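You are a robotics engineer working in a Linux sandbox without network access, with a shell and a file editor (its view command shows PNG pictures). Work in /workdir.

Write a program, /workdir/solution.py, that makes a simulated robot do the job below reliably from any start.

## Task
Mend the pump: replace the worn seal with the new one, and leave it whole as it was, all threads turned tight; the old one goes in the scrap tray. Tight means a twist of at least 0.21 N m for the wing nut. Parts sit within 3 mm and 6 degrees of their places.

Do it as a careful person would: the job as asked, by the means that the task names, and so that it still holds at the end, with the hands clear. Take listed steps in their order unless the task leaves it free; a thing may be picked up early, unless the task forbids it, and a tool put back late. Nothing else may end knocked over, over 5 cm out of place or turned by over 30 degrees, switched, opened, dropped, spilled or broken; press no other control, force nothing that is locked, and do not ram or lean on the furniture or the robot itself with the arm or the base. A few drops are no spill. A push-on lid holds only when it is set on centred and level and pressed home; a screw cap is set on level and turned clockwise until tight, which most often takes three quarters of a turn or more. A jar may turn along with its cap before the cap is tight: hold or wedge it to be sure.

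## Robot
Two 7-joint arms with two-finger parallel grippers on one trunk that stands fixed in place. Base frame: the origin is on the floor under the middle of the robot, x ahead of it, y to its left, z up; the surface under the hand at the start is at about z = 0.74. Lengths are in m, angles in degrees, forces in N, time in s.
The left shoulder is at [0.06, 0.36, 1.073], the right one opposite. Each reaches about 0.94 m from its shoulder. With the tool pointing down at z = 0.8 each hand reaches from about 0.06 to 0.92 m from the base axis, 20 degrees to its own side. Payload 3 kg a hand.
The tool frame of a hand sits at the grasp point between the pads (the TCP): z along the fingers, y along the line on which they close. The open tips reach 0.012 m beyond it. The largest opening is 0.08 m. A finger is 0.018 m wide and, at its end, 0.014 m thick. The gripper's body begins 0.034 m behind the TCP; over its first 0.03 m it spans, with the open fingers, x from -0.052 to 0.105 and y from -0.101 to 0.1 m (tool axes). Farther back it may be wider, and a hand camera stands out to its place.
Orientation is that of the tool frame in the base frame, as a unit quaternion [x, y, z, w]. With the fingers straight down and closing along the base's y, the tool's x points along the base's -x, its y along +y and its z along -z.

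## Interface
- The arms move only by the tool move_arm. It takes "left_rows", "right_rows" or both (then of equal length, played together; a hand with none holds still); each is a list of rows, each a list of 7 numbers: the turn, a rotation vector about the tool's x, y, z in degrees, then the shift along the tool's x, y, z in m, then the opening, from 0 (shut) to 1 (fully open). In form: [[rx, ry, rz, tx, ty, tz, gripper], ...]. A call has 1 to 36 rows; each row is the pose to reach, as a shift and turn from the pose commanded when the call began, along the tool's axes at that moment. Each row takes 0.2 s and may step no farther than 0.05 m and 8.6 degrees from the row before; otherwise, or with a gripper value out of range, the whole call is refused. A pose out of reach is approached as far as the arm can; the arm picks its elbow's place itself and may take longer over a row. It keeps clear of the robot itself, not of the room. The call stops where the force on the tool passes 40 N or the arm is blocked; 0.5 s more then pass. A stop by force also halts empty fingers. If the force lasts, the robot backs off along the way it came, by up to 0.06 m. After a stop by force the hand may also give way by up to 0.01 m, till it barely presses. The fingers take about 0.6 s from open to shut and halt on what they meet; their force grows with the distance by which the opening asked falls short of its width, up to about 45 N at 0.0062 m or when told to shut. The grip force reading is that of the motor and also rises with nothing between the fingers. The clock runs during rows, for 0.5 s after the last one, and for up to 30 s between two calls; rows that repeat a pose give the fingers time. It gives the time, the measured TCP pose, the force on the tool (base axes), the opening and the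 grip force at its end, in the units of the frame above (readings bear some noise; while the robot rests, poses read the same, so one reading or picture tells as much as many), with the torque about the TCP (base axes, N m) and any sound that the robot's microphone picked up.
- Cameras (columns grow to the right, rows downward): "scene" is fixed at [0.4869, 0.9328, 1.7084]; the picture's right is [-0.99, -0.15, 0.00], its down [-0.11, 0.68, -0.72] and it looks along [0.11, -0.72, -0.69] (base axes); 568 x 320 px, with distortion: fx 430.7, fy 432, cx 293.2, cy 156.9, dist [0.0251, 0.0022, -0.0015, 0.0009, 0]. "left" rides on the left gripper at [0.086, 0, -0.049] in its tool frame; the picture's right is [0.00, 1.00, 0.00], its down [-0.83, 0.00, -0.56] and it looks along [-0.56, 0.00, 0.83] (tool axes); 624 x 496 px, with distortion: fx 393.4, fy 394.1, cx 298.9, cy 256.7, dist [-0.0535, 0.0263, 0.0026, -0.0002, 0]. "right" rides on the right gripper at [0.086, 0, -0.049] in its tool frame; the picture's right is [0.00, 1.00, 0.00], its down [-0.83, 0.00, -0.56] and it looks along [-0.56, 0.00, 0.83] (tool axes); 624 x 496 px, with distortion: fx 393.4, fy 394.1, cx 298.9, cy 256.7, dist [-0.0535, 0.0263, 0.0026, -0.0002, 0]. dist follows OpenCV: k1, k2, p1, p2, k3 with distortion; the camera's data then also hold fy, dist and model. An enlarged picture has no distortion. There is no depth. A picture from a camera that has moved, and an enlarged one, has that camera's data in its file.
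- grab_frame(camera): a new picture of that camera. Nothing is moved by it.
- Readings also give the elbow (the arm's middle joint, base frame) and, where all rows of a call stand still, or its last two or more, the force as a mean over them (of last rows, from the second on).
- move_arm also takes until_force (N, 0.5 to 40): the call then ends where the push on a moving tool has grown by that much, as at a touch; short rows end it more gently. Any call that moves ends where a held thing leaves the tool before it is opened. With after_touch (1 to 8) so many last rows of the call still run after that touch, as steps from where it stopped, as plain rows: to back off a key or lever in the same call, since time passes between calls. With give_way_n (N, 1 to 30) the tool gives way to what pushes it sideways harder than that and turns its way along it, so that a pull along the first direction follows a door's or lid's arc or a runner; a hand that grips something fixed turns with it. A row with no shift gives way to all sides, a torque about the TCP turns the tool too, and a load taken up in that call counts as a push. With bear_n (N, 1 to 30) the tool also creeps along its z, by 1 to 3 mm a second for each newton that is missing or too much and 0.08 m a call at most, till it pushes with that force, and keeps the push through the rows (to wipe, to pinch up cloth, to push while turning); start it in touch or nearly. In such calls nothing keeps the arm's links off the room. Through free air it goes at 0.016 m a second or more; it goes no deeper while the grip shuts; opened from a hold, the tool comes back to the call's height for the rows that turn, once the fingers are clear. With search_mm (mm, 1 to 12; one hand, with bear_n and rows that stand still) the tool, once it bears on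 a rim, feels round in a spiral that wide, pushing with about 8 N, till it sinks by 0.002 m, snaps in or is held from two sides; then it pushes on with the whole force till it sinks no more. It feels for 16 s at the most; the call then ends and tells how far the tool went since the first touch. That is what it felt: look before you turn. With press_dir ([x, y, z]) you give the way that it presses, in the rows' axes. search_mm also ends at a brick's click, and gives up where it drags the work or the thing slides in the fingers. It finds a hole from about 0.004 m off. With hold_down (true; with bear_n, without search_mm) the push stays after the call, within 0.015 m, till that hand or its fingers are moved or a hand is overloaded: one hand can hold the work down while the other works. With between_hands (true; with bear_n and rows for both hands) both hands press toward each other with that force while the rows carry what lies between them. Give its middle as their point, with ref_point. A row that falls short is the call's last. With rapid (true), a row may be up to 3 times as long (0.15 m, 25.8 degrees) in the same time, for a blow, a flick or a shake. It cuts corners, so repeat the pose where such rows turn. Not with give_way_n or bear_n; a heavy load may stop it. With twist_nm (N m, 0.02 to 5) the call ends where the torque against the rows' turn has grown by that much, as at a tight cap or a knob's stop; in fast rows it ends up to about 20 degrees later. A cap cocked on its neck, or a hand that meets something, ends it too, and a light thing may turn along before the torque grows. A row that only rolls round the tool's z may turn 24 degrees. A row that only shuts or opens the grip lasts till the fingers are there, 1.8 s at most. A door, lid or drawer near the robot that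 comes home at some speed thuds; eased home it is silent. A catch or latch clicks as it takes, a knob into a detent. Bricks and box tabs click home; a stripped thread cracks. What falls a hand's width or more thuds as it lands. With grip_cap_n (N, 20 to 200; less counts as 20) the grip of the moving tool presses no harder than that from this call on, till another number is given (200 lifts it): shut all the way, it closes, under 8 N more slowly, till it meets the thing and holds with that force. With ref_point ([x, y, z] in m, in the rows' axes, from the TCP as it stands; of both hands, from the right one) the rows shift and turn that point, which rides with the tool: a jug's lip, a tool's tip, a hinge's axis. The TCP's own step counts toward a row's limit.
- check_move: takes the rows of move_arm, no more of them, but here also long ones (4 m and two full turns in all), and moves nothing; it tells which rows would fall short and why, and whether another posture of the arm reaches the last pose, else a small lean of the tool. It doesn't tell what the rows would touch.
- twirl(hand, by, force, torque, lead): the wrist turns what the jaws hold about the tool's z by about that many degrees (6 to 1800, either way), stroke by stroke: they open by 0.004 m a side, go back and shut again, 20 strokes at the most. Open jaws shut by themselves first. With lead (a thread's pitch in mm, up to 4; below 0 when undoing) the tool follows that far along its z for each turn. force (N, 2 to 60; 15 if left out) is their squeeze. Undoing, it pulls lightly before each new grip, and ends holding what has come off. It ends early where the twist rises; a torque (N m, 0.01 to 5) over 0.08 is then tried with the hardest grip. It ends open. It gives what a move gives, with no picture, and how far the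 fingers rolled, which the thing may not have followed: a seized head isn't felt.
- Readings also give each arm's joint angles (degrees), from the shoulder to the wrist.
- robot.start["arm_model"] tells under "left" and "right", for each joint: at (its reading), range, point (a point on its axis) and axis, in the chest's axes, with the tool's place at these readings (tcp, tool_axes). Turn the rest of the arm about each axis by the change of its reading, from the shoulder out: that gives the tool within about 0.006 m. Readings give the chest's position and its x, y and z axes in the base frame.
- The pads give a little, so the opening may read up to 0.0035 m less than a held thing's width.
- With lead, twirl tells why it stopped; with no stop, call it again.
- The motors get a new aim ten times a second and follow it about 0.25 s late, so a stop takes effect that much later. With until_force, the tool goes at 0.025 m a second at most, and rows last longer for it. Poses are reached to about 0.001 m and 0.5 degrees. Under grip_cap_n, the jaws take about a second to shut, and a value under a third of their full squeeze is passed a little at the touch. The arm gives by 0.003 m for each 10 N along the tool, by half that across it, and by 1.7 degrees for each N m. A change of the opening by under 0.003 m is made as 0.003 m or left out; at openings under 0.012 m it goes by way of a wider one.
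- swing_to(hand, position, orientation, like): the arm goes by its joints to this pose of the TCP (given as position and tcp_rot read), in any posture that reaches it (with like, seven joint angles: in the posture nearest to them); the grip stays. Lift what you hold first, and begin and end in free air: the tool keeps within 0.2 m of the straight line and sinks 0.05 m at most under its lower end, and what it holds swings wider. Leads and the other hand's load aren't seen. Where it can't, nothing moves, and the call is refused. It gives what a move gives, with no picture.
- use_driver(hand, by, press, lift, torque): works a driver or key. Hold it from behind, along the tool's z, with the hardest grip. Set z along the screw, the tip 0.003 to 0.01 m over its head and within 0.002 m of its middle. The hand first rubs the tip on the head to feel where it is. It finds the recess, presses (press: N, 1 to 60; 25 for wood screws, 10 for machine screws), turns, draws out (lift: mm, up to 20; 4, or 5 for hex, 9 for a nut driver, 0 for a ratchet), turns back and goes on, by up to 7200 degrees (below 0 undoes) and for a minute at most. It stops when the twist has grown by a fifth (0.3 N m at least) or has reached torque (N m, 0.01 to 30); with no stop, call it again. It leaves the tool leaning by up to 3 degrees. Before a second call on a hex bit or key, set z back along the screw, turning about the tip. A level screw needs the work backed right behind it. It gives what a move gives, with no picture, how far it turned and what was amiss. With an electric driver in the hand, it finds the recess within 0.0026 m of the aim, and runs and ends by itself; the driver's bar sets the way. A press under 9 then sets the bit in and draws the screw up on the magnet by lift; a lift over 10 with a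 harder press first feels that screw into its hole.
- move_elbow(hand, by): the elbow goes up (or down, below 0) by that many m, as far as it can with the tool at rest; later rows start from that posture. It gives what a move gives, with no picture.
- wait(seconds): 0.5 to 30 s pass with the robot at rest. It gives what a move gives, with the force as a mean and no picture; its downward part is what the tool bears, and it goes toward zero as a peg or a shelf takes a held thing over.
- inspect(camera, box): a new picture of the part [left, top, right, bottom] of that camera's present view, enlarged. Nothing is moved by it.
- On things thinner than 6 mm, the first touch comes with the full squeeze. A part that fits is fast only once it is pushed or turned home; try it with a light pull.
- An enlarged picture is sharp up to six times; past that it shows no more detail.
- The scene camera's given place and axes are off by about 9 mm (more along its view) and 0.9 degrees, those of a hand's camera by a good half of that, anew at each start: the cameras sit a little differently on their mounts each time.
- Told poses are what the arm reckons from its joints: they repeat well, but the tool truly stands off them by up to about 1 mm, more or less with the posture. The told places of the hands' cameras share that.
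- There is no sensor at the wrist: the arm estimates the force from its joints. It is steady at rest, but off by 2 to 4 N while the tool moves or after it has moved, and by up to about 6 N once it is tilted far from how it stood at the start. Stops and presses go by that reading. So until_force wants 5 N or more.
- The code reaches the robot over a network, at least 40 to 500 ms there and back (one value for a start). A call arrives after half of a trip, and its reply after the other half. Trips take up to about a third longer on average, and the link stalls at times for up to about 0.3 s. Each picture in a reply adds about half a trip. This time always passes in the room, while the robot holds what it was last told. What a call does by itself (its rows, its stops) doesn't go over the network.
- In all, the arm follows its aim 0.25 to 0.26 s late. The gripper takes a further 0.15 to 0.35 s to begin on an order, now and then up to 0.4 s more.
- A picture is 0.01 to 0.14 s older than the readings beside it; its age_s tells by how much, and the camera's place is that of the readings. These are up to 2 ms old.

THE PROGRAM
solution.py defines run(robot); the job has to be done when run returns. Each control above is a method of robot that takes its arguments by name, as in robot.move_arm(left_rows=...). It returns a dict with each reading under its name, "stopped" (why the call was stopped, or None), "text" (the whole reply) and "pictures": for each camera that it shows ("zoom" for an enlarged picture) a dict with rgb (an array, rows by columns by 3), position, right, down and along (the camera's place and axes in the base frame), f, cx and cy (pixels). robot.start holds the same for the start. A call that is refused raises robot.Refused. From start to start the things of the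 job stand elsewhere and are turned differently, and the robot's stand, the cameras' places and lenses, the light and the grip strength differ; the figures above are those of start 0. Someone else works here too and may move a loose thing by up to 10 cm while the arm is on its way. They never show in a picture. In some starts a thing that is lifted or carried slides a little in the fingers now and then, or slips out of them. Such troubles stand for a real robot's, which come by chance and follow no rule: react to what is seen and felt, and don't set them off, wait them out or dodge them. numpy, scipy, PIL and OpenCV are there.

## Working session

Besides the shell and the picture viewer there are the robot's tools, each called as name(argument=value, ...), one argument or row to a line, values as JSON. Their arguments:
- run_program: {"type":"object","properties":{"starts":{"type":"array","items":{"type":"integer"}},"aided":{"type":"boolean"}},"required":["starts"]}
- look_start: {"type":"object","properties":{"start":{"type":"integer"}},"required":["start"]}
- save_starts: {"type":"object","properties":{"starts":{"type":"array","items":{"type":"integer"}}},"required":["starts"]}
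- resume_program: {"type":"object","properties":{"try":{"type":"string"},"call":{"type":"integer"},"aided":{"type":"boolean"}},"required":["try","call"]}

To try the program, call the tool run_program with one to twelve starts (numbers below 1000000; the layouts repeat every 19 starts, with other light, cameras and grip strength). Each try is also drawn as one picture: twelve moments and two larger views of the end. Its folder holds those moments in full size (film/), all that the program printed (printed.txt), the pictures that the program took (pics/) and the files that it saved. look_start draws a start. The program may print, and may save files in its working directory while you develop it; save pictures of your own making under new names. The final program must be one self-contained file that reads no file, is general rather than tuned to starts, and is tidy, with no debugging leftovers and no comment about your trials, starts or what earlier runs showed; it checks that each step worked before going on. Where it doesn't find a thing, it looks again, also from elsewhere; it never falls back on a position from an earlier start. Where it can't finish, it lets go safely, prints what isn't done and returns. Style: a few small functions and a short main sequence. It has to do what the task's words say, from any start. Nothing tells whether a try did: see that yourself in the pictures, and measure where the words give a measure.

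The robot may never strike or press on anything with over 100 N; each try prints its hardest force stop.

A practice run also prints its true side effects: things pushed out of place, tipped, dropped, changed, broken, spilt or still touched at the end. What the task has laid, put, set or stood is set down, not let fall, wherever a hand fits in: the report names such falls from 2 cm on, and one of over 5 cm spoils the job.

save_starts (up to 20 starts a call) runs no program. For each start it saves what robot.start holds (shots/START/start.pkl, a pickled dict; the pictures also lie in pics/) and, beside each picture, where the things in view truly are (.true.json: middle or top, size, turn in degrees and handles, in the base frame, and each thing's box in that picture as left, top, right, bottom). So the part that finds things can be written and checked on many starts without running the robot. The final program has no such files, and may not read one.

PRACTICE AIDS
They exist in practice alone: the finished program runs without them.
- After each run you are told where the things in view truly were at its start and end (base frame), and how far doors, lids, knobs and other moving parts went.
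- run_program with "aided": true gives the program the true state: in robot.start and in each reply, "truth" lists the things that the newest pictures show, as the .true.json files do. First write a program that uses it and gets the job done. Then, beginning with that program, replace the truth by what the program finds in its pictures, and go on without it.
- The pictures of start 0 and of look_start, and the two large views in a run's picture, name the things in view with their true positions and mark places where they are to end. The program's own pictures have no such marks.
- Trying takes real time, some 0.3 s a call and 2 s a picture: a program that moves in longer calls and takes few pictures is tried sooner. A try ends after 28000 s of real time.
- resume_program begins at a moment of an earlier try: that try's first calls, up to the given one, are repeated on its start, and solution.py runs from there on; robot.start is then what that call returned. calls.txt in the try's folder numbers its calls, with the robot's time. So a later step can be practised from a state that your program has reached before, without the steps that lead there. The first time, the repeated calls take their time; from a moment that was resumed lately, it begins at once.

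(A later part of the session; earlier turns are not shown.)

```bash
cd /workdir/dev; wc -l p*.py; cat p1_vision.py
```

```text
  436 p1_vision.py
  186 p2_arm.py
  311 p3_bench.py
  358 p4_job.py
  124 p9_log.py
 1415 total
"""Replace the worn seal of a small pump.

Every thing on the bench is a set of convex solids. Their edges are fitted to the pictures of the
hand cameras, and the same solids tell where a hand has room. The hand cameras are calibrated on
the pump. Shapes are given in mm, everything else in m and degrees.
"""
from contextlib import suppress
from dataclasses import dataclass, replace
from itertools import islice, product

import cv2
import numpy as np
from scipy.optimize import least_squares
from scipy.spatial import ConvexHull
from scipy.spatial.transform import Rotation

HOVER = 0.05    # from this far back a hand looks at what it is about to take
PITCH = 0.001   # of the studs' thread
THREAD = 0.0065  # how far a wing nut rises before it is free
TIGHT = 0.55    # the rise of the wrist's twist at which a nut is tight, with room for the error of that reading
SEEN = 0.42     # the agreement of outline and picture from which a thing counts as seen


class Trouble(Exception):
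    """A step did not work."""


class Lost(Trouble):
    """A thing cannot be found."""


# Geometry

def frame(place=(0, 0, 0), turn=(0, 0, 0)):
    """A 4x4 pose from a place and a rotation vector."""
    pose = np.eye(4)
    pose[:3, :3] = Rotation.from_rotvec(turn, degrees=True).as_matrix()
    pose[:3, 3] = place
    return pose


def upright(x=0.0, y=0.0, z=0.0, yaw=0.0):
    return frame((x, y, z), (0, 0, yaw))


def carry(pose, points):
    return np.asarray(points) @ pose[:3, :3].T + pose[:3, 3]


def between(a, b):
    """Pose b in the frame of pose a."""
    return np.linalg.inv(a) @ b


def nudged(pose, shift=(0, 0, 0), turn=(0, 0, 0)):
    """A pose shifted, and turned on the spot, along the axes of the base."""
    return frame(pose[:3, 3] + shift, turn) @ frame(-pose[:3, 3]) @ pose


def turn_of(pose):
    return Rotation.from_matrix(pose[:3, :3]).as_rotvec(degrees=True)


def yaw_of(pose):
    return np.degrees(np.arctan2(pose[1, 0], pose[0, 0]))


def tilt_of(pose):
    return np.degrees(np.arccos(np.clip(pose[2, 2], -1, 1)))


def grid(span, step):
    """Level shifts that cover a square."""
    ticks = np.arange(-round(span / step), round(span / step) + 1) * step
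    return np.stack(np.meshgrid(ticks, ticks, 0.0), axis=-1).reshape(-1, 3)


def ring(radius, z, x=0.0, y=0.0, sides=32):
    angle = np.arange(sides) * 2 * np.pi / sides
    return np.c_[x + radius * np.cos(angle), y + radius * np.sin(angle), np.full(sides, z)]


def oblong(x, y, radius, z):
    """The rim of a rectangle with round corners."""
    rim = carry(upright(yaw=9), ring(radius, z, sides=20))
    return rim + np.sign(rim) * (x - radius, y - radius, 0)


def lathe(*profile, **where):
    return np.vstack([ring(radius, z, **where) for radius, z in profile])


def box(xs, ys, zs):
    return np.array(list(product(xs, ys, zs)), float)


class Shape:
    """Convex solids and the rims of holes in them, with points along their edges. Ragged solids have none."""

    def __init__(self, solids, rims=(), spacing=1.0, ragged=()):
        hulls = [ConvexHull(np.asarray(solid) / 1000) for solid in (*solids, *ragged)]
        self.faces = [np.unique(hull.equations.round(7), axis=0) for hull in hulls]
        self.tops = {hull.max_bound[2] for hull in hulls}
        self.corners = np.vstack([hull.points for hull in hulls])
        self.middle = (self.corners.min(axis=0) + self.corners.max(axis=0)) / 2
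        self.radius = np.linalg.norm(self.corners - self.middle, axis=1).max()
        edges = [edge for hull in hulls[:len(solids)] for edge in self.hull_edges(hull)]
        for rim in rims:
            edges += [(a, b, (0, 0, 1), (0, 0, -1), True) for a, b in zip(rim / 1000, np.roll(rim, 1, 0) / 1000)]
        rows = []
        for a, b, left, right, sharp in edges:
            length = np.linalg.norm(b - a)
            count = max(1, round(length * 1000 / spacing))
            rows += [[*(a + (b - a) * (k + 0.5) / count), *(b - a) / length, *left, *right, sharp]
                     for k in range(count)]
        self.edges = np.array(rows)
        self.skin = np.vstack([self.edges[::len(rows) // 400 + 1, :3], *(solid / 1000 for solid in ragged)])

    @staticmethod
    def hull_edges(hull):
        for i, neighbours in enumerate(hull.neighbors):
            for k, j in enumerate(neighbours):
                left, right = hull.equations[i, :3], hull.equations[j, :3]
                if i < j and left @ right < 0.9999:
                    a, b = hull.points[np.delete(hull.simplices[i], k)]
                    yield a, b, left, right, left @ right < 0.85

    def distance(self, points):
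        """How far points lie outside the solids, at least."""
        return np.min([(points @ faces[:, :3].T + faces[:, 3]).max(axis=-1) for faces in self.faces], axis=0)

    def passage(self, points, ways, margin):
        """What share of their ways points go before they have left the solids behind for good."""
        share = np.zeros(len(points))
        for faces in self.faces:
            change = ways @ faces[:, :3].T + 1e-12
            cross = (margin - points @ faces[:, :3].T - faces[:, 3]) / change
            enter, leave = np.where(change < 0, cross, 0).max(axis=1), np.where(change > 0, cross, 1).min(axis=1)
            share = np.maximum(share, leave * (enter < leave))
        return share

    def hides(self, points, eye):
        return self.passage(points, eye - points, -0.0001) > 0

    def outline(self, eye):
        """The edge points that show from a place, and the directions of their edges."""
        points, along, left, right, sharp = np.split(self.edges, [3, 6, 9, 12], axis=1)
        left, right = ((eye - points) * left).sum(axis=1) > 0, ((eye - points) * right).sum(axis=1) > 0
        shown = (left != right) | (left & (sharp[:, 0] > 0))
        shown[shown] = ~self.hides(points[shown], eye)
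        return points[shown], along[shown]


# The things

STUDS = [(51 * np.cos(angle), 51 * np.sin(angle)) for angle in np.radians([115, -115, 0])]
JIG = ([box((-71.5, 71.5), (-71.5, 71.5), (0, 5.5)), lathe((54, 5.5), (54, 14)), lathe((37.6, 41), (37.6, 52)),
        lathe((4.5, 49), (4.5, 81), sides=12), lathe((3.5, 81), (3.5, 91), sides=12)]
       + [lathe((8.6, 42), (8.6, 52), x=x, y=y, sides=20) for x, y in STUDS]
       + [lathe((2.8, 52), (2.8, 88), x=x, y=y, sides=10) for x, y in STUDS])
CASING = ([lathe((37.8, 0), (37.8, 24.5), (36.3, 26)), lathe((17, 26), (17, 56)), lathe((18.5, 56), (18.5, 62)),
           lathe((10.7, -30), (10.7, -57.7), sides=20)[:, ::-1] + (0, 0, 12)]
          + [lathe((8.3, 0), (8.3, 26.3), x=x, y=y, sides=20) for x, y in STUDS])
WING = np.array([(x, y, z) for y in (-1.4, 1.4) for x, z in
                 [(5.2, 1.5), (9, 1.5), (14.5, 8.5), (14.5, 14.7), (13, 17), (9, 17), (7, 14.7), (5.2, 8.5)]])
WALLS = [np.vstack([box((-46, 46), (36, 39), (0,)), box((-46, 46), (41, 44), (19.8,))]),
         np.vstack([box((47, 50), (-35, 35), (0,)), box((52, 54.8), (-35, 35), (19.8,))])]

WHOLE_PUMP = Shape(JIG + [solid + (0, 0, 52) for solid in CASING]
                   + [lathe((6.6, 78), (6.6, 87), x=x, y=y, sides=16) for x, y in STUDS], [ring(11.8, 114)], 2.5)
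BARE_PUMP = Shape(JIG, [ring(12, 52)], 2.5, [lathe((30, 14), (30, 41), sides=16)])
COVER = Shape(CASING, [ring(11.8, 62)] + [ring(3.5, 26.3, x, y, 12) for x, y in STUDS], 2)
NUT = Shape([lathe((6.6, 0), (6.6, 9), sides=24), WING, WING * (-1, 1, 1)],
            [ring(3.3, z, sides=24) for z in (0, 9)], 0.6)
RETAINER = Shape([lathe((9, 0), (9, 11.9), (7.6, 13))], [ring(4.9, 0), ring(9, 8.7)])
BORE = [ring(5.35, z, sides=6) for z in (0, 18)]
IMPELLER = Shape([lathe((22, 3), (22, 6)), lathe((9.5, 6), (9.5, 17.5))], [*BORE, ring(22, 0)],
                 ragged=[lathe((29, 0), (29, 5.3))])
HEXAGON = Shape([], BORE, 0.3, [lathe((9.5, 0), (9.5, 17.5)), lathe((29, 0), (29, 5.3))])
SEAL = Shape([lathe((11, 0), (12, 1), (12, 5)), lathe((12, 10.6), (12, 14))], [ring(6.2, 0), ring(5.3, 14)],
             ragged=[lathe((11.3, 5), (11.3, 10.6))])
TRAY = Shape([], [oblong(55, 44.2, 11, 20), oblong(50.3, 39.5, 6, 0)], 3,
             [*WALLS, *(wall * (-1, -1, 1) for wall in WALLS), box((-47, 47), (-36, 36), (0, 4))])
LEAFLET = Shape([np.vstack([box((0, 193), (-210, 210), (0,)), box((141,), (-210, 210), (265,))])], spacing=8)

# Weights of log red, green and blue, and a constant, by which a colour is told from the bench's
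BLUE, NOT_BLUE, RED, PALE = (-1, 0, 1, -0.45), (1, 0, -1, 0.45), (1, -1, 0, -0.45), (-1, 0, 1, -0.18)


@dataclass(eq=False)
class Thing:
    name: str
    shape: Shape
    symmetry: int = 0         # the least turn that leaves it as it was; 0 where it is round
    tint: tuple = ()          # its colour, where that matters
    patch: tuple = ()         # points of it that have this colour
    seat: np.ndarray = None   # its pose in the pump's frame
    grip: float = 0.0         # the height of the TCP over its foot when it is held
    width: float = 0.0        # the finger gap then
    play: float = 0.011       # how much wider the fingers open around it
    falls: tuple = ()         # the tilt and roll of each way in which it may lie after a fall
    rights: float = 35        # let go at a smaller tilt than this, it tips onto its foot
    pose: np.ndarray = None

    @property
    def opening(self):
        return self.width + self.play

    @property
    def middle(self):
        return carry(self.pose, self.shape.middle)

    @property
    def bottom(self):
        return carry(self.pose, self.shape.corners)[:, 2].min()

    def distance(self, points):
        return self.shape.distance(carry(np.linalg.inv(self.pose), points))

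    def hides(self, points, eye):
        inward = np.linalg.inv(self.pose)
        return self.shape.hides(carry(inward, points), carry(inward, eye))

    def encloses(self, other):
        """Whether another thing would have to be inside this one, and not just on a shaft or stud of it."""
        core = carry(other.pose, other.shape.middle + ring(0.0065, 0, sides=8))
        return self.shape.radius >= other.shape.radius and np.median(self.distance(core)) < 0.0012

    def attitudes(self, askew):
        """Its poses at the origin: those in which it rests on level ground, or those in which it leans on something."""
        slants = product(range(15, 180, 30), range(0, self.symmetry or 1, 45))
        for tilt, roll in slants if askew else ((0, 0), *self.falls):
            pose = frame(turn=(tilt, 0, 0)) @ upright(yaw=roll)
            pose[:3, 3] -= (*carry(pose, self.shape.middle * (0, 0, 1))[:2], replace(self, pose=pose).bottom)
            half = 180 if tilt % 180 else self.symmetry // 2
            yield from (upright(yaw=yaw_of(self.pose) + turn) @ pose for turn in range(-half, half + 1, 10 + 5 * askew))


def make_things():
    seal = dict(patch=ring(9, 13, sides=6), seat=upright(z=0.049), grip=0.0165, width=0.0223, falls=[(90, 0)])
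    things = [
        Thing('pump', BARE_PUMP, 360, BLUE, ring(28, 78, sides=8)),
        Thing('leaflet', LEAFLET, 120, PALE, box((70,), (-120, -40, 40, 120), (130,))),
        Thing('tray', TRAY, 180, RED, ring(25, 12, sides=6)),
        Thing('casing', COVER, 360, BLUE, ring(28, 26, sides=8), upright(z=0.052), 0.050, 0.0335),
        Thing('retainer', RETAINER, seat=upright(z=0.082), grip=0.0145, width=0.0167, falls=[(90, 0), (180, 0)]),
        Thing('impeller', IMPELLER, 60, seat=upright(z=0.063), grip=0.0215, width=0.0182,
              falls=[(15, 0), (180, 0)], rights=78),
        Thing('worn seal', SEAL, tint=NOT_BLUE, **seal),
        Thing('new seal', SEAL, tint=BLUE, **seal)]
    things += [Thing(f'wing nut {n + 1}', NUT, 180, seat=upright(x / 1000, y / 1000, 0.078), grip=0.014, width=0.011,
                     play=0.0055, falls=[(90, 20), (90, -20), (120, 0), (180, 0)]) for n, (x, y) in enumerate(STUDS)]
    return {thing.name: thing for thing in things}


# Seeing

class View:
    """An enlarged picture, with the correction of its camera's place and the things that block it."""

    def __init__(self, picture, mount=np.eye(4), blockers=()):
        self.told = frame(picture['position'], Rotation.from_matrix(
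            np.c_[picture['right'], picture['down'], picture['along']]).as_rotvec(degrees=True))
        self.mount, self.blockers = mount, [replace(thing) for thing in blockers]
        self.f, self.centre = picture['f'], np.array([picture['cx'], picture['cy']])
        self.log = np.log(np.asarray(picture['rgb'], np.float32) + 12)

    def eye(self, pose=np.eye(4)):
        return between(pose, self.told @ self.mount)[:3, 3]

    def project(self, points, pose=np.eye(4)):
        seen = carry(between(self.told @ self.mount, pose), points)
        return self.centre + self.f * seen[..., :2] / np.maximum(seen[..., 2:], 0.01)

    def scale(self, shape, pose):
        """Pixels to a metre at a thing."""
        return self.f / max(0.03, carry(between(self.told @ self.mount, pose), shape.middle)[2])

    def shows(self, points, pose=np.eye(4)):
        pixels = self.project(points, pose)
        shown = np.all((pixels > 3) & (pixels < np.array(self.log.shape[1::-1]) - 4), axis=-1)
        for other in self.blockers:
            shown[shown] = ~other.hides(carry(pose, points[shown]), self.eye())
        return shown

    def tinted(self, thing, wood, shifts=np.zeros((1, 3))):
        """For each shift of a thing, whether the picture has its colour there."""
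        colours = sample(self.log, self.project(carry(thing.pose, thing.patch / 1000) + shifts[:, None]))
        return np.median((colours - wood) @ thing.tint[:3], axis=1) + thing.tint[3] > 0

    def busy(self, points):
        """Whether the picture has edges of several directions at points, as wood grain has not."""
        corners = sum(cv2.cornerMinEigenVal(plane, 7) for plane in cv2.split(cv2.GaussianBlur(self.log, (0, 0), 1)))
        return sample(cv2.dilate(corners, np.ones((9, 9)))[..., None], self.project(points))[..., 0] > 0.05 ** 2

    def outline(self, shape, pose):
        """A shape's edge points with their pixels and the normals of the edges there."""
        points, along = shape.outline(self.eye(pose))
        pixels = self.project(points, pose)
        step = self.project(points + 1e-4 * along, pose) - pixels
        return points, pixels, step[:, ::-1] * (1, -1) / (np.linalg.norm(step, axis=1, keepdims=True) + 1e-9)

    def directions(self, blur):
        """For each pixel the doubled angle of its edge, as a vector that is short where there is none."""
        image = cv2.GaussianBlur(self.log, (0, 0), max(1.0, blur))
        dy, dx = (slope * max(1.0, blur) for slope in np.gradient(image, axis=(0, 1)))
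        field = np.dstack([(dx * dx - dy * dy).sum(axis=2), (2 * dx * dy).sum(axis=2)])
        return field / ((dx * dx + dy * dy).sum(axis=2, keepdims=True) + 0.003)

    def match(self, shape, pose, reach):
        """Pair a shape's edge points with edges of the picture within reach."""
        points, pixels, normals = self.outline(shape, pose)
        shown = self.shows(points, pose)
        points, pixels, normals = points[shown], pixels[shown], normals[shown]
        reach = max(2.0, reach * self.scale(shape, pose))
        blur, offsets = max(0.8, reach / 8), np.linspace(-reach, reach, 33)
        image = cv2.GaussianBlur(self.log, (0, 0), blur)
        ahead, behind = (sample(image, pixels[:, None] + (offsets[:, None] + shift) * normals[:, None])
                         for shift in (blur, -blur))
        contrast = np.linalg.norm(ahead - behind, axis=2)
        inner = contrast[:, 1:-1]
        strength = ((inner >= contrast[:, :-2]) & (inner > contrast[:, 2:])) * inner / (inner + 0.15)
        each, best = np.arange(len(points)), (strength * np.exp(-1.5 * (offsets[1:-1] / reach) ** 2)).argmax(axis=1)
        before, at, after = (contrast[each, best + k] for k in range(3))
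        fine = np.clip(0.5 * (before - after) / np.minimum(before - 2 * at + after, -1e-6), -1, 1)
        targets = pixels + (offsets[best + 1] + fine * reach / 16)[:, None] * normals
        return points, targets, normals, strength[each, best]

    def agreement(self, shape, pose):
        """How well the picture's edges run along those of a shape: 0 by chance, 1 at best."""
        points, pixels, normals = self.outline(shape, pose)
        shown = self.shows(points, pose)
        field = self.directions(0.00015 * self.scale(shape, pose))
        return (sample(field, pixels[shown]) * doubled(normals[shown])).sum() / max(shown.sum(), 0.4 * len(shown), 1)


def sample(image, pixels):
    flat = np.asarray(pixels, np.float32).reshape(-1, 1, 2)
    parts = [cv2.remap(image, flat[k:k + 30000], None, cv2.INTER_LINEAR, borderMode=cv2.BORDER_REPLICATE)
             for k in range(0, len(flat), 30000)]
    return np.concatenate(parts or [image[:0, :1]]).reshape(*np.shape(pixels)[:-1], image.shape[2])


def doubled(normals):
    return np.c_[normals[:, 0] ** 2 - normals[:, 1] ** 2, 2 * normals[:, 0] * normals[:, 1]]


def agreement(views, thing):
    return np.mean([view.agreement(thing.shape, thing.pose) for view in views])


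def best_pose(view, shape, poses, shifts, step):
    """Of some poses, each moved by all shifts, the one whose outline suits a picture best, with its score."""
    field = view.directions(0.6 * step * view.scale(shape, poses[0]))
    field = np.pad(field[1:-1, 1:-1], ((1, 1), (1, 1), (0, 0)))
    tiles = np.round(shifts / 0.1) @ (1, 1000, 0)
    best = (0.0, poses[0])
    for tile, pose in product(np.unique(tiles), poses):
        some = shifts[tiles == tile]
        points, _, normals = view.outline(shape, frame(some.mean(axis=0)) @ pose)
        stride = len(points) // max(70, 150000 // len(shifts)) + 1
        pixels = view.project(carry(pose, points[::stride]) + some[:, None])
        scores = (sample(field, pixels) * doubled(normals[::stride])).sum(axis=2).mean(axis=1)
        if scores.max() > best[0]:
            best = (scores.max(), frame(some[scores.argmax()]) @ pose)
    return best


def search(view, thing, span, wood=None):
    """The best pose within span of where a thing is thought to be. With the bench's colour given, its own counts."""
    step = min(thing.shape.radius / 14, span / 8)
    shifts = grid(span, step)
    if wood is not None:
        shifts = shifts[view.tinted(thing, wood, shifts)]
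        shifts = shifts[view.shows(thing.middle + shifts)]
    turns = np.arange(-thing.symmetry / 2, thing.symmetry / 2 + 1, 5)
    return best_pose(view, thing.shape, [nudged(thing.pose, turn=(0, 0, turn)) for turn in turns], shifts, step)


def adjust(views, shape, matches, pose, reach, free, calibrate):
    """Move a pose along its free axes, and the camera on its mount if asked, till matched edges meet."""
    mount, sizes = views[0].mount, [view.scale(shape, pose) * reach / 4 for view in views]

    def apply(steps):
        change = np.zeros(6)
        change[list(free)] = steps[:len(free)]
        for view in views if calibrate else ():
            view.mount = mount @ frame(steps[-6:-3] / 1000, steps[-3:])
        return nudged(pose, change[:3] / 1000, change[3:])

    def misfit(steps):
        moved = apply(steps)
        errors = np.concatenate([((view.project(points, moved) - targets) * normals).sum(axis=1) / size
                                 for view, size, (points, targets, normals, _) in zip(views, sizes, matches)])
        weights = np.concatenate([match[3] for match in matches])
        return np.r_[weights * np.sign(errors) * np.sqrt(np.log1p(errors ** 2)), 0.02 * steps]

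    return apply(least_squares(misfit, np.zeros(len(free) + 6 * calibrate), max_nfev=15, diff_step=1e-4).x)


def fit(views, shape, pose, reach, free=(0, 1, 5), calibrate=False):
    """Draw a pose onto the edges in the pictures, from a first reach down to a quarter of it."""
    for share in (1, 0.7, 0.5, 0.35, 0.25):
        matches = [view.match(shape, pose, reach * share) for view in views]
        pose = adjust(views, shape, matches, pose, reach * share, free, calibrate)
    return pose


def evidence(views, thing):
    """How strongly pictures speak for a pose, each allowed a little shift. Many edges count for more than few."""
    poses = [fit([view], thing.shape, thing.pose, 0.001) for view in views]
    return sum(view.agreement(thing.shape, pose) * np.sqrt(len(view.outline(thing.shape, pose)[0]))
               for view, pose in zip(views, poses))


def triangulate(views, thing, span, reach, free, calibrate=False):
    """Find a thing in each of several pictures, and fit one pose to them all."""
    starts = [search(view, replace(thing, symmetry=min(30, thing.symmetry)), span)[1] for view in views]
    matches = [view.match(thing.shape, start, reach) for view, start in zip(views, starts)]
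    pose = adjust(views, thing.shape, matches, thing.pose, 5 * reach, free, calibrate)
    return fit(views, thing.shape, pose, reach, free, calibrate)


def refine(view, thing, pose, free):
    """Fit a thing's place along some axes, and its turn where that shows. Gives the agreement and the pose."""
    turn = (5,) if thing.symmetry or 40 < tilt_of(pose) < 140 else ()
    pose = fit([view], thing.shape, pose, thing.shape.radius / 12, free + turn)
    if thing.shape is IMPELLER:
        pose = pose @ upright(yaw=yaw_of(between(pose, fit([view], HEXAGON, pose, 0.001))))
    return view.agreement(thing.shape, pose), pose


def spot(view, thing, span, wood=None):
    """How well a thing shows within span of where it is thought to be, and its pose there."""
    starts = (search(view, thing, span, wood)[1], thing.pose)
    return max((refine(view, thing, start, (0, 1)) for start in starts[:1 + (wood is None)]), key=lambda find: find[0])
```

```bash
cd /workdir/dev; cat p2_arm.py
```

```text
# Moving. An aim is x, y, z of the TCP, the tool's lean about x and y, and its yaw.

DOWN = frame(turn=(0, 180, 0))
TIP = 0.0125
PALM = Shape([np.vstack([box((-22, 22), (-100, 100), (-34,)), box((-33, 33), (-102, 102), (-50, -100))]),
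              box((-52, -25), (-18, 18), (-34, -80)), box((68, 105), (-18, 18), (-34, -75)),
              box((30, 70), (-6, 6), (-55, -90)), lathe((55, -100), (65, -260), sides=8)], spacing=8)
FINGER = Shape([np.vstack([box((-9, 9), (0, 14), (12,)), box((-10, 10), (0, 20.5), (-12,))]),
                np.vstack([box((-10, 10), (7, 20.5), (-12,)), box((-11, 11), (12, 26.5), (-34,))])], spacing=3)


def tool_pose(aim):
    return frame(aim[:3], (aim[3], aim[4], 0)) @ upright(yaw=aim[5]) @ DOWN


def aim_of(pose, near):
    """The aim for a tool pose, with the yaw that is nearest to a given one."""
    axis = np.cross((0, 0, -1), pose[:3, 2])
    lean = axis / (np.linalg.norm(axis) + 1e-12) * np.degrees(np.arccos(np.clip(-pose[2, 2], -1, 1)))
    yaw = yaw_of(frame(turn=-lean) @ pose @ DOWN)
    return np.array([*pose[:3, 3], *lean[:2], near + (yaw - near + 180) % 360 - 180])


def leaning(yaw, lean):
    """The tool leaning about the line on which the fingers close. With a lean above 0 the camera goes up."""
    return upright(yaw=yaw) @ frame(turn=(0, lean, 0)) @ DOWN


def dip(lean):
    """How far the fingers reach below the TCP."""
    return TIP * np.cos(np.radians(lean)) + 0.009 * abs(np.sin(np.radians(lean)))


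def shifted(aim, x=0.0, y=0.0, z=0.0, yaw=0.0):
    return np.asarray(aim) + (x, y, z, 0, 0, yaw)


def backed(aim, distance):
    return shifted(aim, *(-distance * tool_pose(aim)[:3, 2]))


def line(start, end, step=0.04, turn=7.0):
    """Evenly spaced aims after start, up to end."""
    change = end - start
    count = max(np.linalg.norm(change[:3]) / step, (np.linalg.norm(change[3:5]) + abs(change[5])) / turn, 1)
    return list(np.linspace(start, end, int(np.ceil(count - 1e-6)) + 1)[1:])


class Arm:
    def __init__(self, robot, side):
        self.robot, self.side, self.reply = robot, side, robot.start
        self.sign = 1 if side == 'left' else -1
        self.aim, self.opening = aim_of(self.pose(), 0), 0.08
        self.home = np.array([0.36, 0.42 * self.sign, 1.08, 0, 0, 0])
        self.shoulder = robot.start['chest position'] + np.array(robot.start['arm_model'][side]['point'][1])
        self.lens, self.mount = View(robot.start['pictures'][side]), np.eye(4)
        self.lens.told = between(self.pose(), self.lens.told)
        self.load, self.hold, self.least_gap, self.sounds = None, None, 0.0, ''

    def read(self, what):
        return np.array(self.reply[f'{self.side}_{what}'], float)

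    def pose(self):
        return frame(self.read('position'), Rotation.from_quat(self.read('tcp_rot')).as_rotvec(degrees=True))

    def aim_for(self, pose):
        return aim_of(pose, -60 * self.sign)

    def reaches(self, aim):
        """Whether the upper arm and forearm span the way to the wrist, and the wrist can bend and turn so far."""
        axis = tool_pose(aim)[:3, 2]
        way = aim[:3] - 0.207 * axis - self.shoulder
        along, across = way @ axis, np.linalg.norm(np.cross(way, axis)) - 0.088
        span = np.hypot(along, across)
        if not 0.25 < span < 0.709:
            return False
        bend = np.degrees(np.arctan2(across, along) - np.arccos((span ** 2 + 0.0476) / (0.786 * span)))
        return bend > -13 and -200 <= aim[5] * self.sign <= 80

    def pieces(self, aim, opening):
        tool = tool_pose(aim)
        pieces = [Thing('palm', PALM, pose=tool)]
        if self.load:
            pieces.append(replace(self.load, pose=tool @ self.hold))
        return pieces + [Thing('finger', FINGER, pose=tool @ upright(yaw=turn) @ upright(y=opening / 2))
                         for turn in (0, 180)]

    def call(self, control, **arguments):
        """Use a control that moves the arm. Tells whether it ran to its end, and checks that the load is still held."""
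        try:
            self.reply = getattr(self.robot, control)(**arguments)
        except self.robot.Refused as refusal:
            self.aim = self.aim_for(self.pose())
            raise Trouble(f'the {self.side} arm refused a move: {refusal}') from None
        self.sounds += self.reply.get('heard') or ''
        if self.reply['stopped']:
            self.aim = self.aim_for(self.pose())
        if self.load and self.opening == 0 and self.read('finger_gap') < self.least_gap:
            thing = self.load
            thing.pose = self.pose() @ self.hold
            self.let_go(thing)
            raise Trouble(f'the {thing.name} left the fingers')
        return not self.reply['stopped']

    def rows(self, steps):
        """Pairs of aim and opening, as the robot takes them."""
        rows, turn = [], np.zeros(3)
        for aim, opening in steps:
            change = between(tool_pose(self.aim), tool_pose(aim))
            before, turn = turn, turn_of(change)
            if np.linalg.norm(turn - before) > 180:
                turn -= 360 * turn / np.linalg.norm(turn)
            rows.append([float(value) for value in (*turn, *change[:3, 3], min(1, opening / 0.08))])
        return {f'{self.side}_rows': rows}

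    def play(self, steps, **guards):
        """Go through pairs of aim and opening. Tells whether the arm got to the end of them."""
        for first in range(0, len(steps), 36):
            rows = self.rows(steps[first:first + 36])
            self.aim, self.opening = steps[first:first + 36][-1]
            if not self.call('move_arm', **rows, **guards):
                return False
        return True

    def move(self, *aims, opening=None, step=0.04, turn=7.0, **guards):
        opening = self.opening if opening is None else opening
        aims = [self.aim, *map(np.array, aims)]
        path = [aim for start, end in zip(aims, aims[1:]) for aim in line(start, end, step, turn)]
        return self.play([(aim, opening) for aim in path + aims[-1:]], **guards)

    def go(self, *aims, **how):
        """Move through free air, and check that the hand arrives."""
        if not self.move(*aims, **how) or np.linalg.norm(self.read('position') - self.aim[:3]) > 0.006:
            self.aim = self.aim_for(self.pose())
            raise Trouble(f'the {self.side} hand did not get to its aim: {self.reply["stopped"] or "out of reach"}')

    def settle(self, aim, like=None):
        """Go to an aim, and be rid of the drift that stops leave in the commanded pose. Joint angles may be given."""
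        self.go(aim)
        turn = Rotation.from_matrix(tool_pose(aim)[:3, :3]).as_quat()
        self.call('swing_to', hand=self.side, position=aim[:3].tolist(), orientation=turn.tolist(),
                  like=list(like or self.reply[f'{self.side}_joint angles']))

    def lower(self, aim, force=8):
        """Move slowly to an aim. Tells whether the way was free; a touch counts when it is felt twice."""
        return any(self.move(aim, step=0.003, until_force=force) for _ in range(2))

    def grip(self, opening):
        self.play([(self.aim, opening)] * 2)
        return float(self.read('finger_gap'))

    def let_go(self, thing):
        self.load = None
        self.grip(max(self.read('finger_gap'), thing.width) + thing.play)
        self.move(backed(self.aim, HOVER))

    def look(self, point=None, radius=None, blockers=()):
        """An enlarged picture of a ball around a point, or of all that the camera sees."""
        size = np.array(self.lens.log.shape[1::-1])
        middle = half = size / 2
        if point is not None:
            point = carry(np.linalg.inv(self.pose()), point)
            self.lens.mount = self.mount
            distance = np.linalg.norm(point - self.lens.eye())
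            half = half * np.clip(1.15 * self.lens.f * radius / distance / half[1], 1 / 6, 1)
            middle = np.clip(self.lens.project(point), half, size - half)
        corners = [int(value) for value in (*(middle - half), *(middle + half))]
        picture = self.robot.inspect(camera=self.side, box=corners)['pictures']['zoom']
        _, *own = self.pieces(self.aim_for(self.pose()), self.read('finger_gap'))
        view = View(picture, self.mount, [*blockers, *own])
        view.told[:3, 3] = (self.pose() @ self.lens.told)[:3, 3]
        return view

    def check_hold(self):
        """See how the load sits: it may have turned as the fingers shut, or slid in them since."""
        thing, tool = self.load, self.pose()
        view = self.look(carry(tool @ self.hold, thing.shape.middle), thing.shape.radius + 0.006)
        view.told = between(tool, view.told)
        view.blockers = [replace(finger, pose=between(tool, finger.pose)) for finger in view.blockers[-2:]]
        slides = box((0,), np.linspace(-0.001, 0.001, 5), np.linspace(-0.002, 0.008, 21))
        seen, hold = refine(view, thing, best_pose(view, thing.shape, [self.hold], slides, 0.0005)[1], (1, 2))
        if seen < SEEN - 0.07:
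            raise Trouble(f'the {thing.name} sits askew in the fingers')
        self.hold = hold
```

```bash
cd /workdir/dev; cat p3_bench.py
```

```text
# The bench: where things are, and where a hand has room

class Bench:
    def __init__(self, robot):
        self.left, self.right = Arm(robot, 'left'), Arm(robot, 'right')
        self.things = make_things()
        self.pump = self.things['pump']
        self.height, self.wood, self.views, self.misses = 0.74, None, [], []

    def partner(self, arm):
        return self.right if arm is self.left else self.left

    def others(self, *but):
        but = (*but, self.left.load, self.right.load)
        return [thing for thing in self.things.values() if thing.pose is not None and thing not in but]

    def seat(self, part):
        return self.pump.pose @ part.seat

    def on_pump(self, part):
        """Whether a part is on its shaft or stud, at whatever height."""
        offset = between(self.seat(part), part.pose)
        return np.linalg.norm(offset[:2, 3]) < 0.004 and offset[2, 3] > -0.004 and tilt_of(offset) < 20

    def stands(self, thing):
        return tilt_of(thing.pose) < 1 and abs(thing.pose[2, 3] - self.height) < 0.001

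    def room(self, arm, aim, opening, *but):
        """The least distance from a hand and its load to the things, and from its body to the bench."""
        least = min(0.02, carry(tool_pose(aim), PALM.corners)[:, 2].min() - self.height)
        for a, b in product(arm.pieces(aim, opening), self.others(*but)):
            if b.distance(a.middle) - a.shape.radius < least and a.distance(b.middle) - b.shape.radius < least:
                least = min(least, *(d.distance(carry(c.pose, c.shape.skin)).min() for c, d in ((a, b), (b, a))))
        return least

    def raised(self, arm, aim, opening):
        """An aim, raised till the hand and its load pass over the bench and all things."""
        pieces = arm.pieces(aim, opening)
        lift = max(0, self.height + 0.015 - min(piece.bottom for piece in pieces))
        for a, b in product(pieces, self.others()):
            if np.linalg.norm((a.middle - b.middle)[:2]) < a.shape.radius + b.shape.radius + 0.02:
                for c, d, way in ((a, b, 0.4), (b, a, -0.4)):
                    points = carry(between(d.pose, c.pose), c.shape.skin)
                    lift = max(lift, 0.4 * d.shape.passage(points, way * d.pose[2:3, :3], 0.01).max())
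        return shifted(aim, z=lift)

    def travel(self, arm, aim, opening=None):
        """Go to an aim over whatever is in the way: an empty hand high, a load low and gently."""
        other = self.partner(arm)
        if aim is not arm.home and np.abs(other.aim - other.home).max() > 0.01:
            self.travel(other, other.home)
        if aim is not arm.home and not arm.load and abs(arm.read('joint angles')[2]) > 45:
            self.travel(arm, arm.home)  # the upper arm has twisted by and by
            arm.settle(arm.home, arm.robot.start[f'{arm.side}_joint angles'])
        gap = max(arm.read('finger_gap'), opening or 0)
        path = np.array([arm.aim, *line(arm.aim, aim, 0.025 if arm.load else 0.04)])
        path[:, 2] = self.height + arm.load.grip + 0.025 if arm.load else np.maximum(path[:, 2], self.height + 0.08)
        heights = np.pad([self.raised(arm, place, gap)[2] for place in path], 1, mode='edge')
        path[:, 2] = np.max([heights[:-2], heights[1:-1], heights[2:]], axis=0)
        arm.go(*path, aim, opening=opening, step=0.025 if arm.load else 0.048)

    def sight(self, arm, thing, span=0.008):
        """Whether a thing shows near where it is thought to be. If so, its pose is brought up to date."""
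        seen, pose = spot(arm.look(thing.middle, thing.shape.radius + span, self.others(thing)), thing, span)
        if seen > SEEN:
            thing.pose = pose
        return seen > SEEN


# Looking for a thing that has fallen or was moved

def resting_places(bench, thing, span):
    """Where within span a thing may have come to rest, on the bench or on other things, the nearest first."""
    level = (*thing.pose[:2, 3], bench.height) + grid(span, 0.006)
    places = [level]
    for other in bench.others(thing):
        near = level[np.linalg.norm((level - other.middle)[:, :2], axis=1) < other.shape.radius]
        for top in other.shape.tops:
            above = near + (0, 0, other.pose[2, 3] + top - bench.height)
            places.append(above[other.distance(above - (0, 0, 0.001)) < thing.shape.radius - 0.011])
    places = np.vstack(places)
    places = places[places[:, 0] > 0.28]
    for other in bench.others(thing):
        places = places[other.distance(places + (0, 0, 0.004)) > 0.002]
    if thing.seat is not None:
        places = np.vstack([places, carry(bench.seat(thing), box((0,), (0,), np.arange(0, 0.04, 0.003)))])
    return places[np.argsort(np.linalg.norm((places - thing.middle)[:, :2], axis=1))]


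def lookout(bench, arm, thing, side, height):
    """Bring a hand to where its camera looks at a thing from one side, or as near to that as it gets."""
    yaw = side * arm.sign
    aim = np.array([*carry(upright(*thing.middle[:2], bench.height, yaw), (0.05 - height / 2, 0, height)), 0, 0, yaw])
    while not arm.reaches(aim) or bench.room(arm, aim, 0.08) < 0.02:
        aim[:3] += 0.05 * (arm.home[:3] - aim[:3])
    bench.travel(arm, aim, 0.08)


def scan(bench, arm, thing, span, askew):
    """Look closely at each spot in view that is not bare wood. Gives the likeliest finds with their pictures."""
    shape, others, finds = thing.shape, bench.others(thing), []
    view, places, step = arm.look(blockers=others), resting_places(bench, thing, span), shape.radius / 14
    big = shape.radius > 0.04
    places = places[view.tinted(replace(thing, pose=np.eye(4)), bench.wood, places) if big
                    else view.busy(places + shape.middle)]
    places = places[view.shows(places[:, None] + ring(0.007, shape.middle[2] * 2, sides=4)).sum(axis=1) > 1]
    while len(places):
        near = np.linalg.norm(places - places[0], axis=1) < 0.04
        middle, tile, places = places[near].mean(axis=0), places[near], places[~near]
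        view = arm.look(middle + shape.middle, 0.03 + shape.radius, others)
        shifts = (tile[:, None] - middle + grid(0.0022, step)).reshape(-1, 3)
        _, pose = best_pose(view, shape, [frame(middle) @ pose for pose in thing.attitudes(askew)], shifts, step)
        pose = fit([view], shape, fit([view], shape, pose, 1.5 * step), step, (0, 1, 3, 4, 5))
        finds.append((view.agreement(shape, pose), replace(thing, pose=pose), view))
    return [find[1:] for find in sorted(finds, key=lambda find: -find[0])[:4] if find[0] > SEEN - 0.05]


def confirm(bench, arm, thing, find, view, side):
    """Check a find from another side, also for which end is up. If it holds, the thing gets its pose."""
    lookout(bench, arm, find, side, 0.19)
    views = [view, arm.look(find.middle, find.shape.radius + 0.015, bench.others(thing))]
    ends = [find.pose, find.pose @ frame((0, 0, 2 * find.shape.middle[2]), (180, 0, 0))]
    fits = [replace(find, pose=triangulate(views, replace(find, pose=pose), 0.012, find.shape.radius / 12, range(6)))
            for pose in ends]
    find = max(fits, key=lambda each: evidence(views, each))
    if (agreement(views, find) < SEEN or min(agreement([each], find) for each in views) < SEEN - 0.1
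            or find.bottom < bench.height - 0.004 or any(other.encloses(find) for other in bench.others(thing))
            or thing.tint and not any(each.tinted(find, bench.wood) for each in views)):
        return False
    level = tilt_of(find.pose) < 8 and abs(find.pose[2, 3] - bench.height) < 0.002
    thing.pose = upright(*find.pose[:2, 3], bench.height, yaw_of(find.pose)) if level else find.pose
    return True


def hunt(bench, thing):
    """Look for a thing from all sides: near where it was last, farther off, lying askew, and all over the bench."""
    sides = (0, -90, 75, -180)
    looks = [(thing.pose, side, *how) for how in ((0.12, False), (0.3, False), (0.15, True)) for side in sides]
    spread = [upright(x, bench.pump.pose[1, 3] + y) for x, y in product((0.42, 0.7), (-0.5, -0.25, 0, 0.25))]
    looks += [(centre, side, 0.16, False) for side in sides[:2] for centre in spread]
    for centre, side, span, askew in looks:
        arm, thing.pose = bench.left if centre[1, 3] > -0.1 else bench.right, centre
        lookout(bench, arm, thing, side, 0.25)
        for find, view in scan(bench, arm, thing, span, askew):
            for other_side in sorted(sides, key=lambda each: abs(each - side))[1:3]:
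                if confirm(bench, arm, thing, find, view, other_side):
                    return
    raise Lost(f'the {thing.name} is nowhere to be seen')


# Picking up and setting down. Ways of doing so have a cost; one by which a thing is left lying costs this much:

LYING = 400
LEANS = (-25, -12, 0, 10, 20, 30, 40, 50)

# The leans at which a hand can let go of a thing, each with the level that the bench may then have at most
STANCES = [(leaning(0, lean), min(-dip(lean) - 0.001, carry(leaning(0, lean), PALM.corners)[:, 2].min() - 0.003))
           for lean in (*LEANS, 60, 70, 80)]


def cheapest(bench, choices, *but):
    """Of choices of cost, arm, aim and opening, the cheapest that is in reach, has room and has not failed before."""
    fine, least = [], np.inf
    for cost, arm, aim, opening in sorted(choices, key=lambda choice: choice[0]):
        if cost < least and arm.reaches(aim) and arm.reaches(backed(aim, HOVER)):
            rooms = np.array([bench.room(arm, backed(aim, back), opening, *but) for back in (0, 0.01, 0.03, HOVER)])
            cost += 4000 * np.maximum(0, 0.012 - rooms).sum()
            cost += 100 * sum(np.all(np.abs(aim - miss) < (0.01, 0.01, 0.005, 12, 12, 25)) for miss in bench.misses)
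            if np.all(rooms > (-0.001, -0.001, 0.001, 0.001)) and cost < least:  # the last stretch is gone by touch
                fine, least = [arm, aim, opening], cost
    return fine


def releases(thing, hold):
    """Tool poses at which to let go of a thing at the origin, each with its cost.

    It should stand, or tip onto its foot, or else lie on its side and not on its head, and it should not fall far.
    """
    for tool, floor in STANCES:
        held = replace(thing, pose=tool @ hold)
        tilt, fall = tilt_of(held.pose), max(0, held.bottom - floor)
        cost = 3 * tilt if tilt < thing.rights else LYING * (1 + (tilt > 120)) + 3 * abs(tilt - 88)
        yield cost + 5000 * fall, upright(*-held.pose[:2, 3], fall - held.bottom) @ tool


def grasps(thing):
    """Tool poses at which the fingers can shut on a thing, each with its cost and the opening that it needs.

    They take it about its middle or, at a cost and where it does not taper, by its top.
    """
    tilt, corners = tilt_of(thing.pose), carry(thing.pose, thing.shape.corners)
    lying = 40 < tilt < 140
    yaw = np.degrees(np.arctan2(thing.pose[1, 2], thing.pose[0, 2])) if lying else yaw_of(thing.pose)
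    deep = (*thing.middle[:2], max(thing.bottom + 0.002, thing.middle[2] - TIP))
    if tilt < 40:
        deep = carry(thing.pose, (0, 0, thing.grip - 0.008)) - (0, 0, TIP - 0.008)
    top = corners[corners[:, 2] > corners[:, 2].max() - 0.008]
    shallow = (*(top.min(axis=0) + top.max(axis=0))[:2] / 2, top[:, 2].max() - 0.008)
    for tips, turn, lean in product((deep, shallow), range(0, 360, 15), LEANS):
        tool = frame(tips) @ upright(z=dip(lean)) @ leaning(yaw + turn, lean)
        hold, (x, y, z) = between(tool, thing.pose), carry(np.linalg.inv(tool), corners).T
        pinched, width, below = (2 * np.abs(y[(z < TIP + more) & (np.abs(x) < 0.012 + more)]).max(initial=0)
                                 for more in (-0.003, 0, 0.003))
        if tips is deep or below < pinched + 0.002:
            cost = 40 * (lean != 0) + 80 * (tips is shallow) + min(cost for cost, _ in releases(thing, hold))
            cost += 2 * tilt_of(hold @ DOWN) * (tilt < 40) + 200 * (turn % 180 > 0) * (lying or thing.shape is NUT)
            for risk, play in ((0, 0.009), (60, 0.004)):
                yield cost + risk, tool, max(width, thing.width * (tips is deep)) + play


def choose_grasp(bench, thing, first):
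    """An arm, the first if it can, with an aim and opening at which it sees a thing and takes it best."""
    choices, others, top = [], bench.others(thing), thing.middle + ring(0.006, thing.shape.middle[2], sides=4)
    for arm, (cost, tool, opening) in product((first, bench.partner(first)), grasps(thing)):
        aim, eye = arm.aim_for(tool), carry(tool, arm.lens.eye() - (0, 0, HOVER))
        if arm.reaches(aim) and opening < 0.08 and all(other.hides(top, eye).sum() < 2 for other in others):
            choices.append((cost + abs(aim[5] + 20 * arm.sign) / 10 + 150 * (arm is not first), arm, aim, opening))
    choice = cheapest(bench, choices, thing)
    if not choice:
        raise Trouble(f'no hand can get at the {thing.name}')
    return choice


def take(bench, thing, arm, aim, opening):
    """Look at a thing from just short of an aim, and shut the fingers on it. Tells whether they hold it as usual."""
    hold = between(tool_pose(aim), thing.pose)
    bench.misses.append(aim)
    bench.travel(arm, backed(aim, HOVER), opening)
    if not bench.sight(arm, thing):
        raise Trouble(f'the {thing.name} is not where it was')
    aim = aim_of(thing.pose @ np.linalg.inv(hold), aim[5])
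    arm.settle(backed(aim, 0.022))
    gap = arm.grip(0) if arm.lower(aim) or arm.aim[2] < aim[2] + 0.002 else 0
    usual = abs(gap - thing.width) < 0.002
    if not usual and (gap < 0.0015 or bench.on_pump(thing)):
        arm.let_go(thing)
        raise Trouble(f'the fingers missed the {thing.name}')
    arm.load, arm.hold, arm.least_gap = thing, hold, 0.6 * min(gap, thing.width)
    bench.misses.clear()
    return usual


def free_places(bench, arm, then):
    """Places on bare bench with room all round and in an arm's reach: first the near ones with a free way there."""
    shape, places = arm.load.shape, bench.pump.pose[:3, 3] + grid(0.3, 0.02)
    for other in bench.others():
        tall = max(*other.shape.tops, *shape.tops) > 0.04
        places = places[other.distance(places + (0, 0, 0.003)) > (0.085 if tall else 0.035) + shape.radius]
    costs = np.linalg.norm(places[:, :2] - (max(0.52, arm.aim[0] - 0.1), arm.aim[1]), axis=1)
    for other in bench.others(bench.pump):
        ways = np.linspace(arm.aim[:2], places[:, :2], 20) - other.middle[:2]
        costs += 0.1 * (np.linalg.norm(ways, axis=2).min(axis=0) < min(other.shape.radius, 0.07) + shape.radius)
    for place in places[np.argsort(costs)]:
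        rim = place + ring(shape.radius + 0.02, 0)
        tints = (sample(view.log, view.project(rim)) - bench.wood for view in bench.views if view.shows(rim).all())
        reached = (then.reaches(np.array([*place + spare, 0, 0, 0])) for spare in ((0.03, 0, 0.015), (-0.04, 0, 0.1)))
        if all(reached) and any(np.quantile(np.ptp(tint, axis=1), 0.9) < 0.3 for tint in tints):
            yield place


def landings(arm):
    """Aims at which to let go of a load at the origin, with their costs. If it lies, it should point ahead."""
    for (cost, tool), turn in product(releases(arm.load, arm.hold), range(-180, 81, 20)):
        tool = upright(yaw=turn * arm.sign) @ tool
        yield cost + abs(turn + 20) / 10 + 50 * (1 - (tool @ arm.hold)[0, 2]) * (cost >= LYING), arm.aim_for(tool)


def set_down(bench, arm, places, *but):
    """Carry a load to the first of some places that the hand can get to, leave it there and see how it rests."""
    thing, options = arm.load, list(landings(arm))
    opening = arm.read('finger_gap') + thing.play
    for limit, place in product((LYING, 2 * LYING, np.inf), islice(places, 60)):
        choices = [(cost, arm, shifted(aim, *place), opening) for cost, aim in options if cost < limit]
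        choice = cheapest(bench, choices, *but)
        if choice:
            break
    else:
        raise Trouble(f'there is no place for the {thing.name}')
    aim = choice[1]
    bench.travel(arm, shifted(aim, z=0.018))
    landed = arm.lower(shifted(aim, z=-0.0005), 14 if thing.shape is COVER else 7)
    pose = arm.pose() @ arm.hold
    thing.pose = upright(*pose[:2, 3], place[2], yaw_of(pose))
    landed = tilt_of(pose) < 8 and (landed or arm.aim[2] < aim[2] + 0.005)
    arm.let_go(thing)
    if not (landed and bench.sight(arm, thing)):
        hunt(bench, thing)


def park(bench, arm, then):
    set_down(bench, arm, free_places(bench, arm, then))


def pick(bench, thing, first):
    """Lift a thing from wherever it is. Gives the arm, and whether it holds the thing squarely."""
    arm, aim, opening = choose_grasp(bench, thing, first)
    square = take(bench, thing, arm, aim, opening) and bench.stands(thing) and np.abs(aim[3:5]).max() < 1
    arm.go(backed(arm.aim, 0.025), step=0.015)
    return arm, square


def fetch(bench, arm, thing, squarely=True):
    """Get a thing into a hand. If it has toppled, or is hard to get at, it is first stood on bare bench."""
    for _ in range(8):
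        taker, square = pick(bench, thing, arm)
        if taker is arm and (square or not squarely):
            return
        park(bench, taker, arm)
    raise Trouble(f'the {thing.name} cannot be taken as needed')
```

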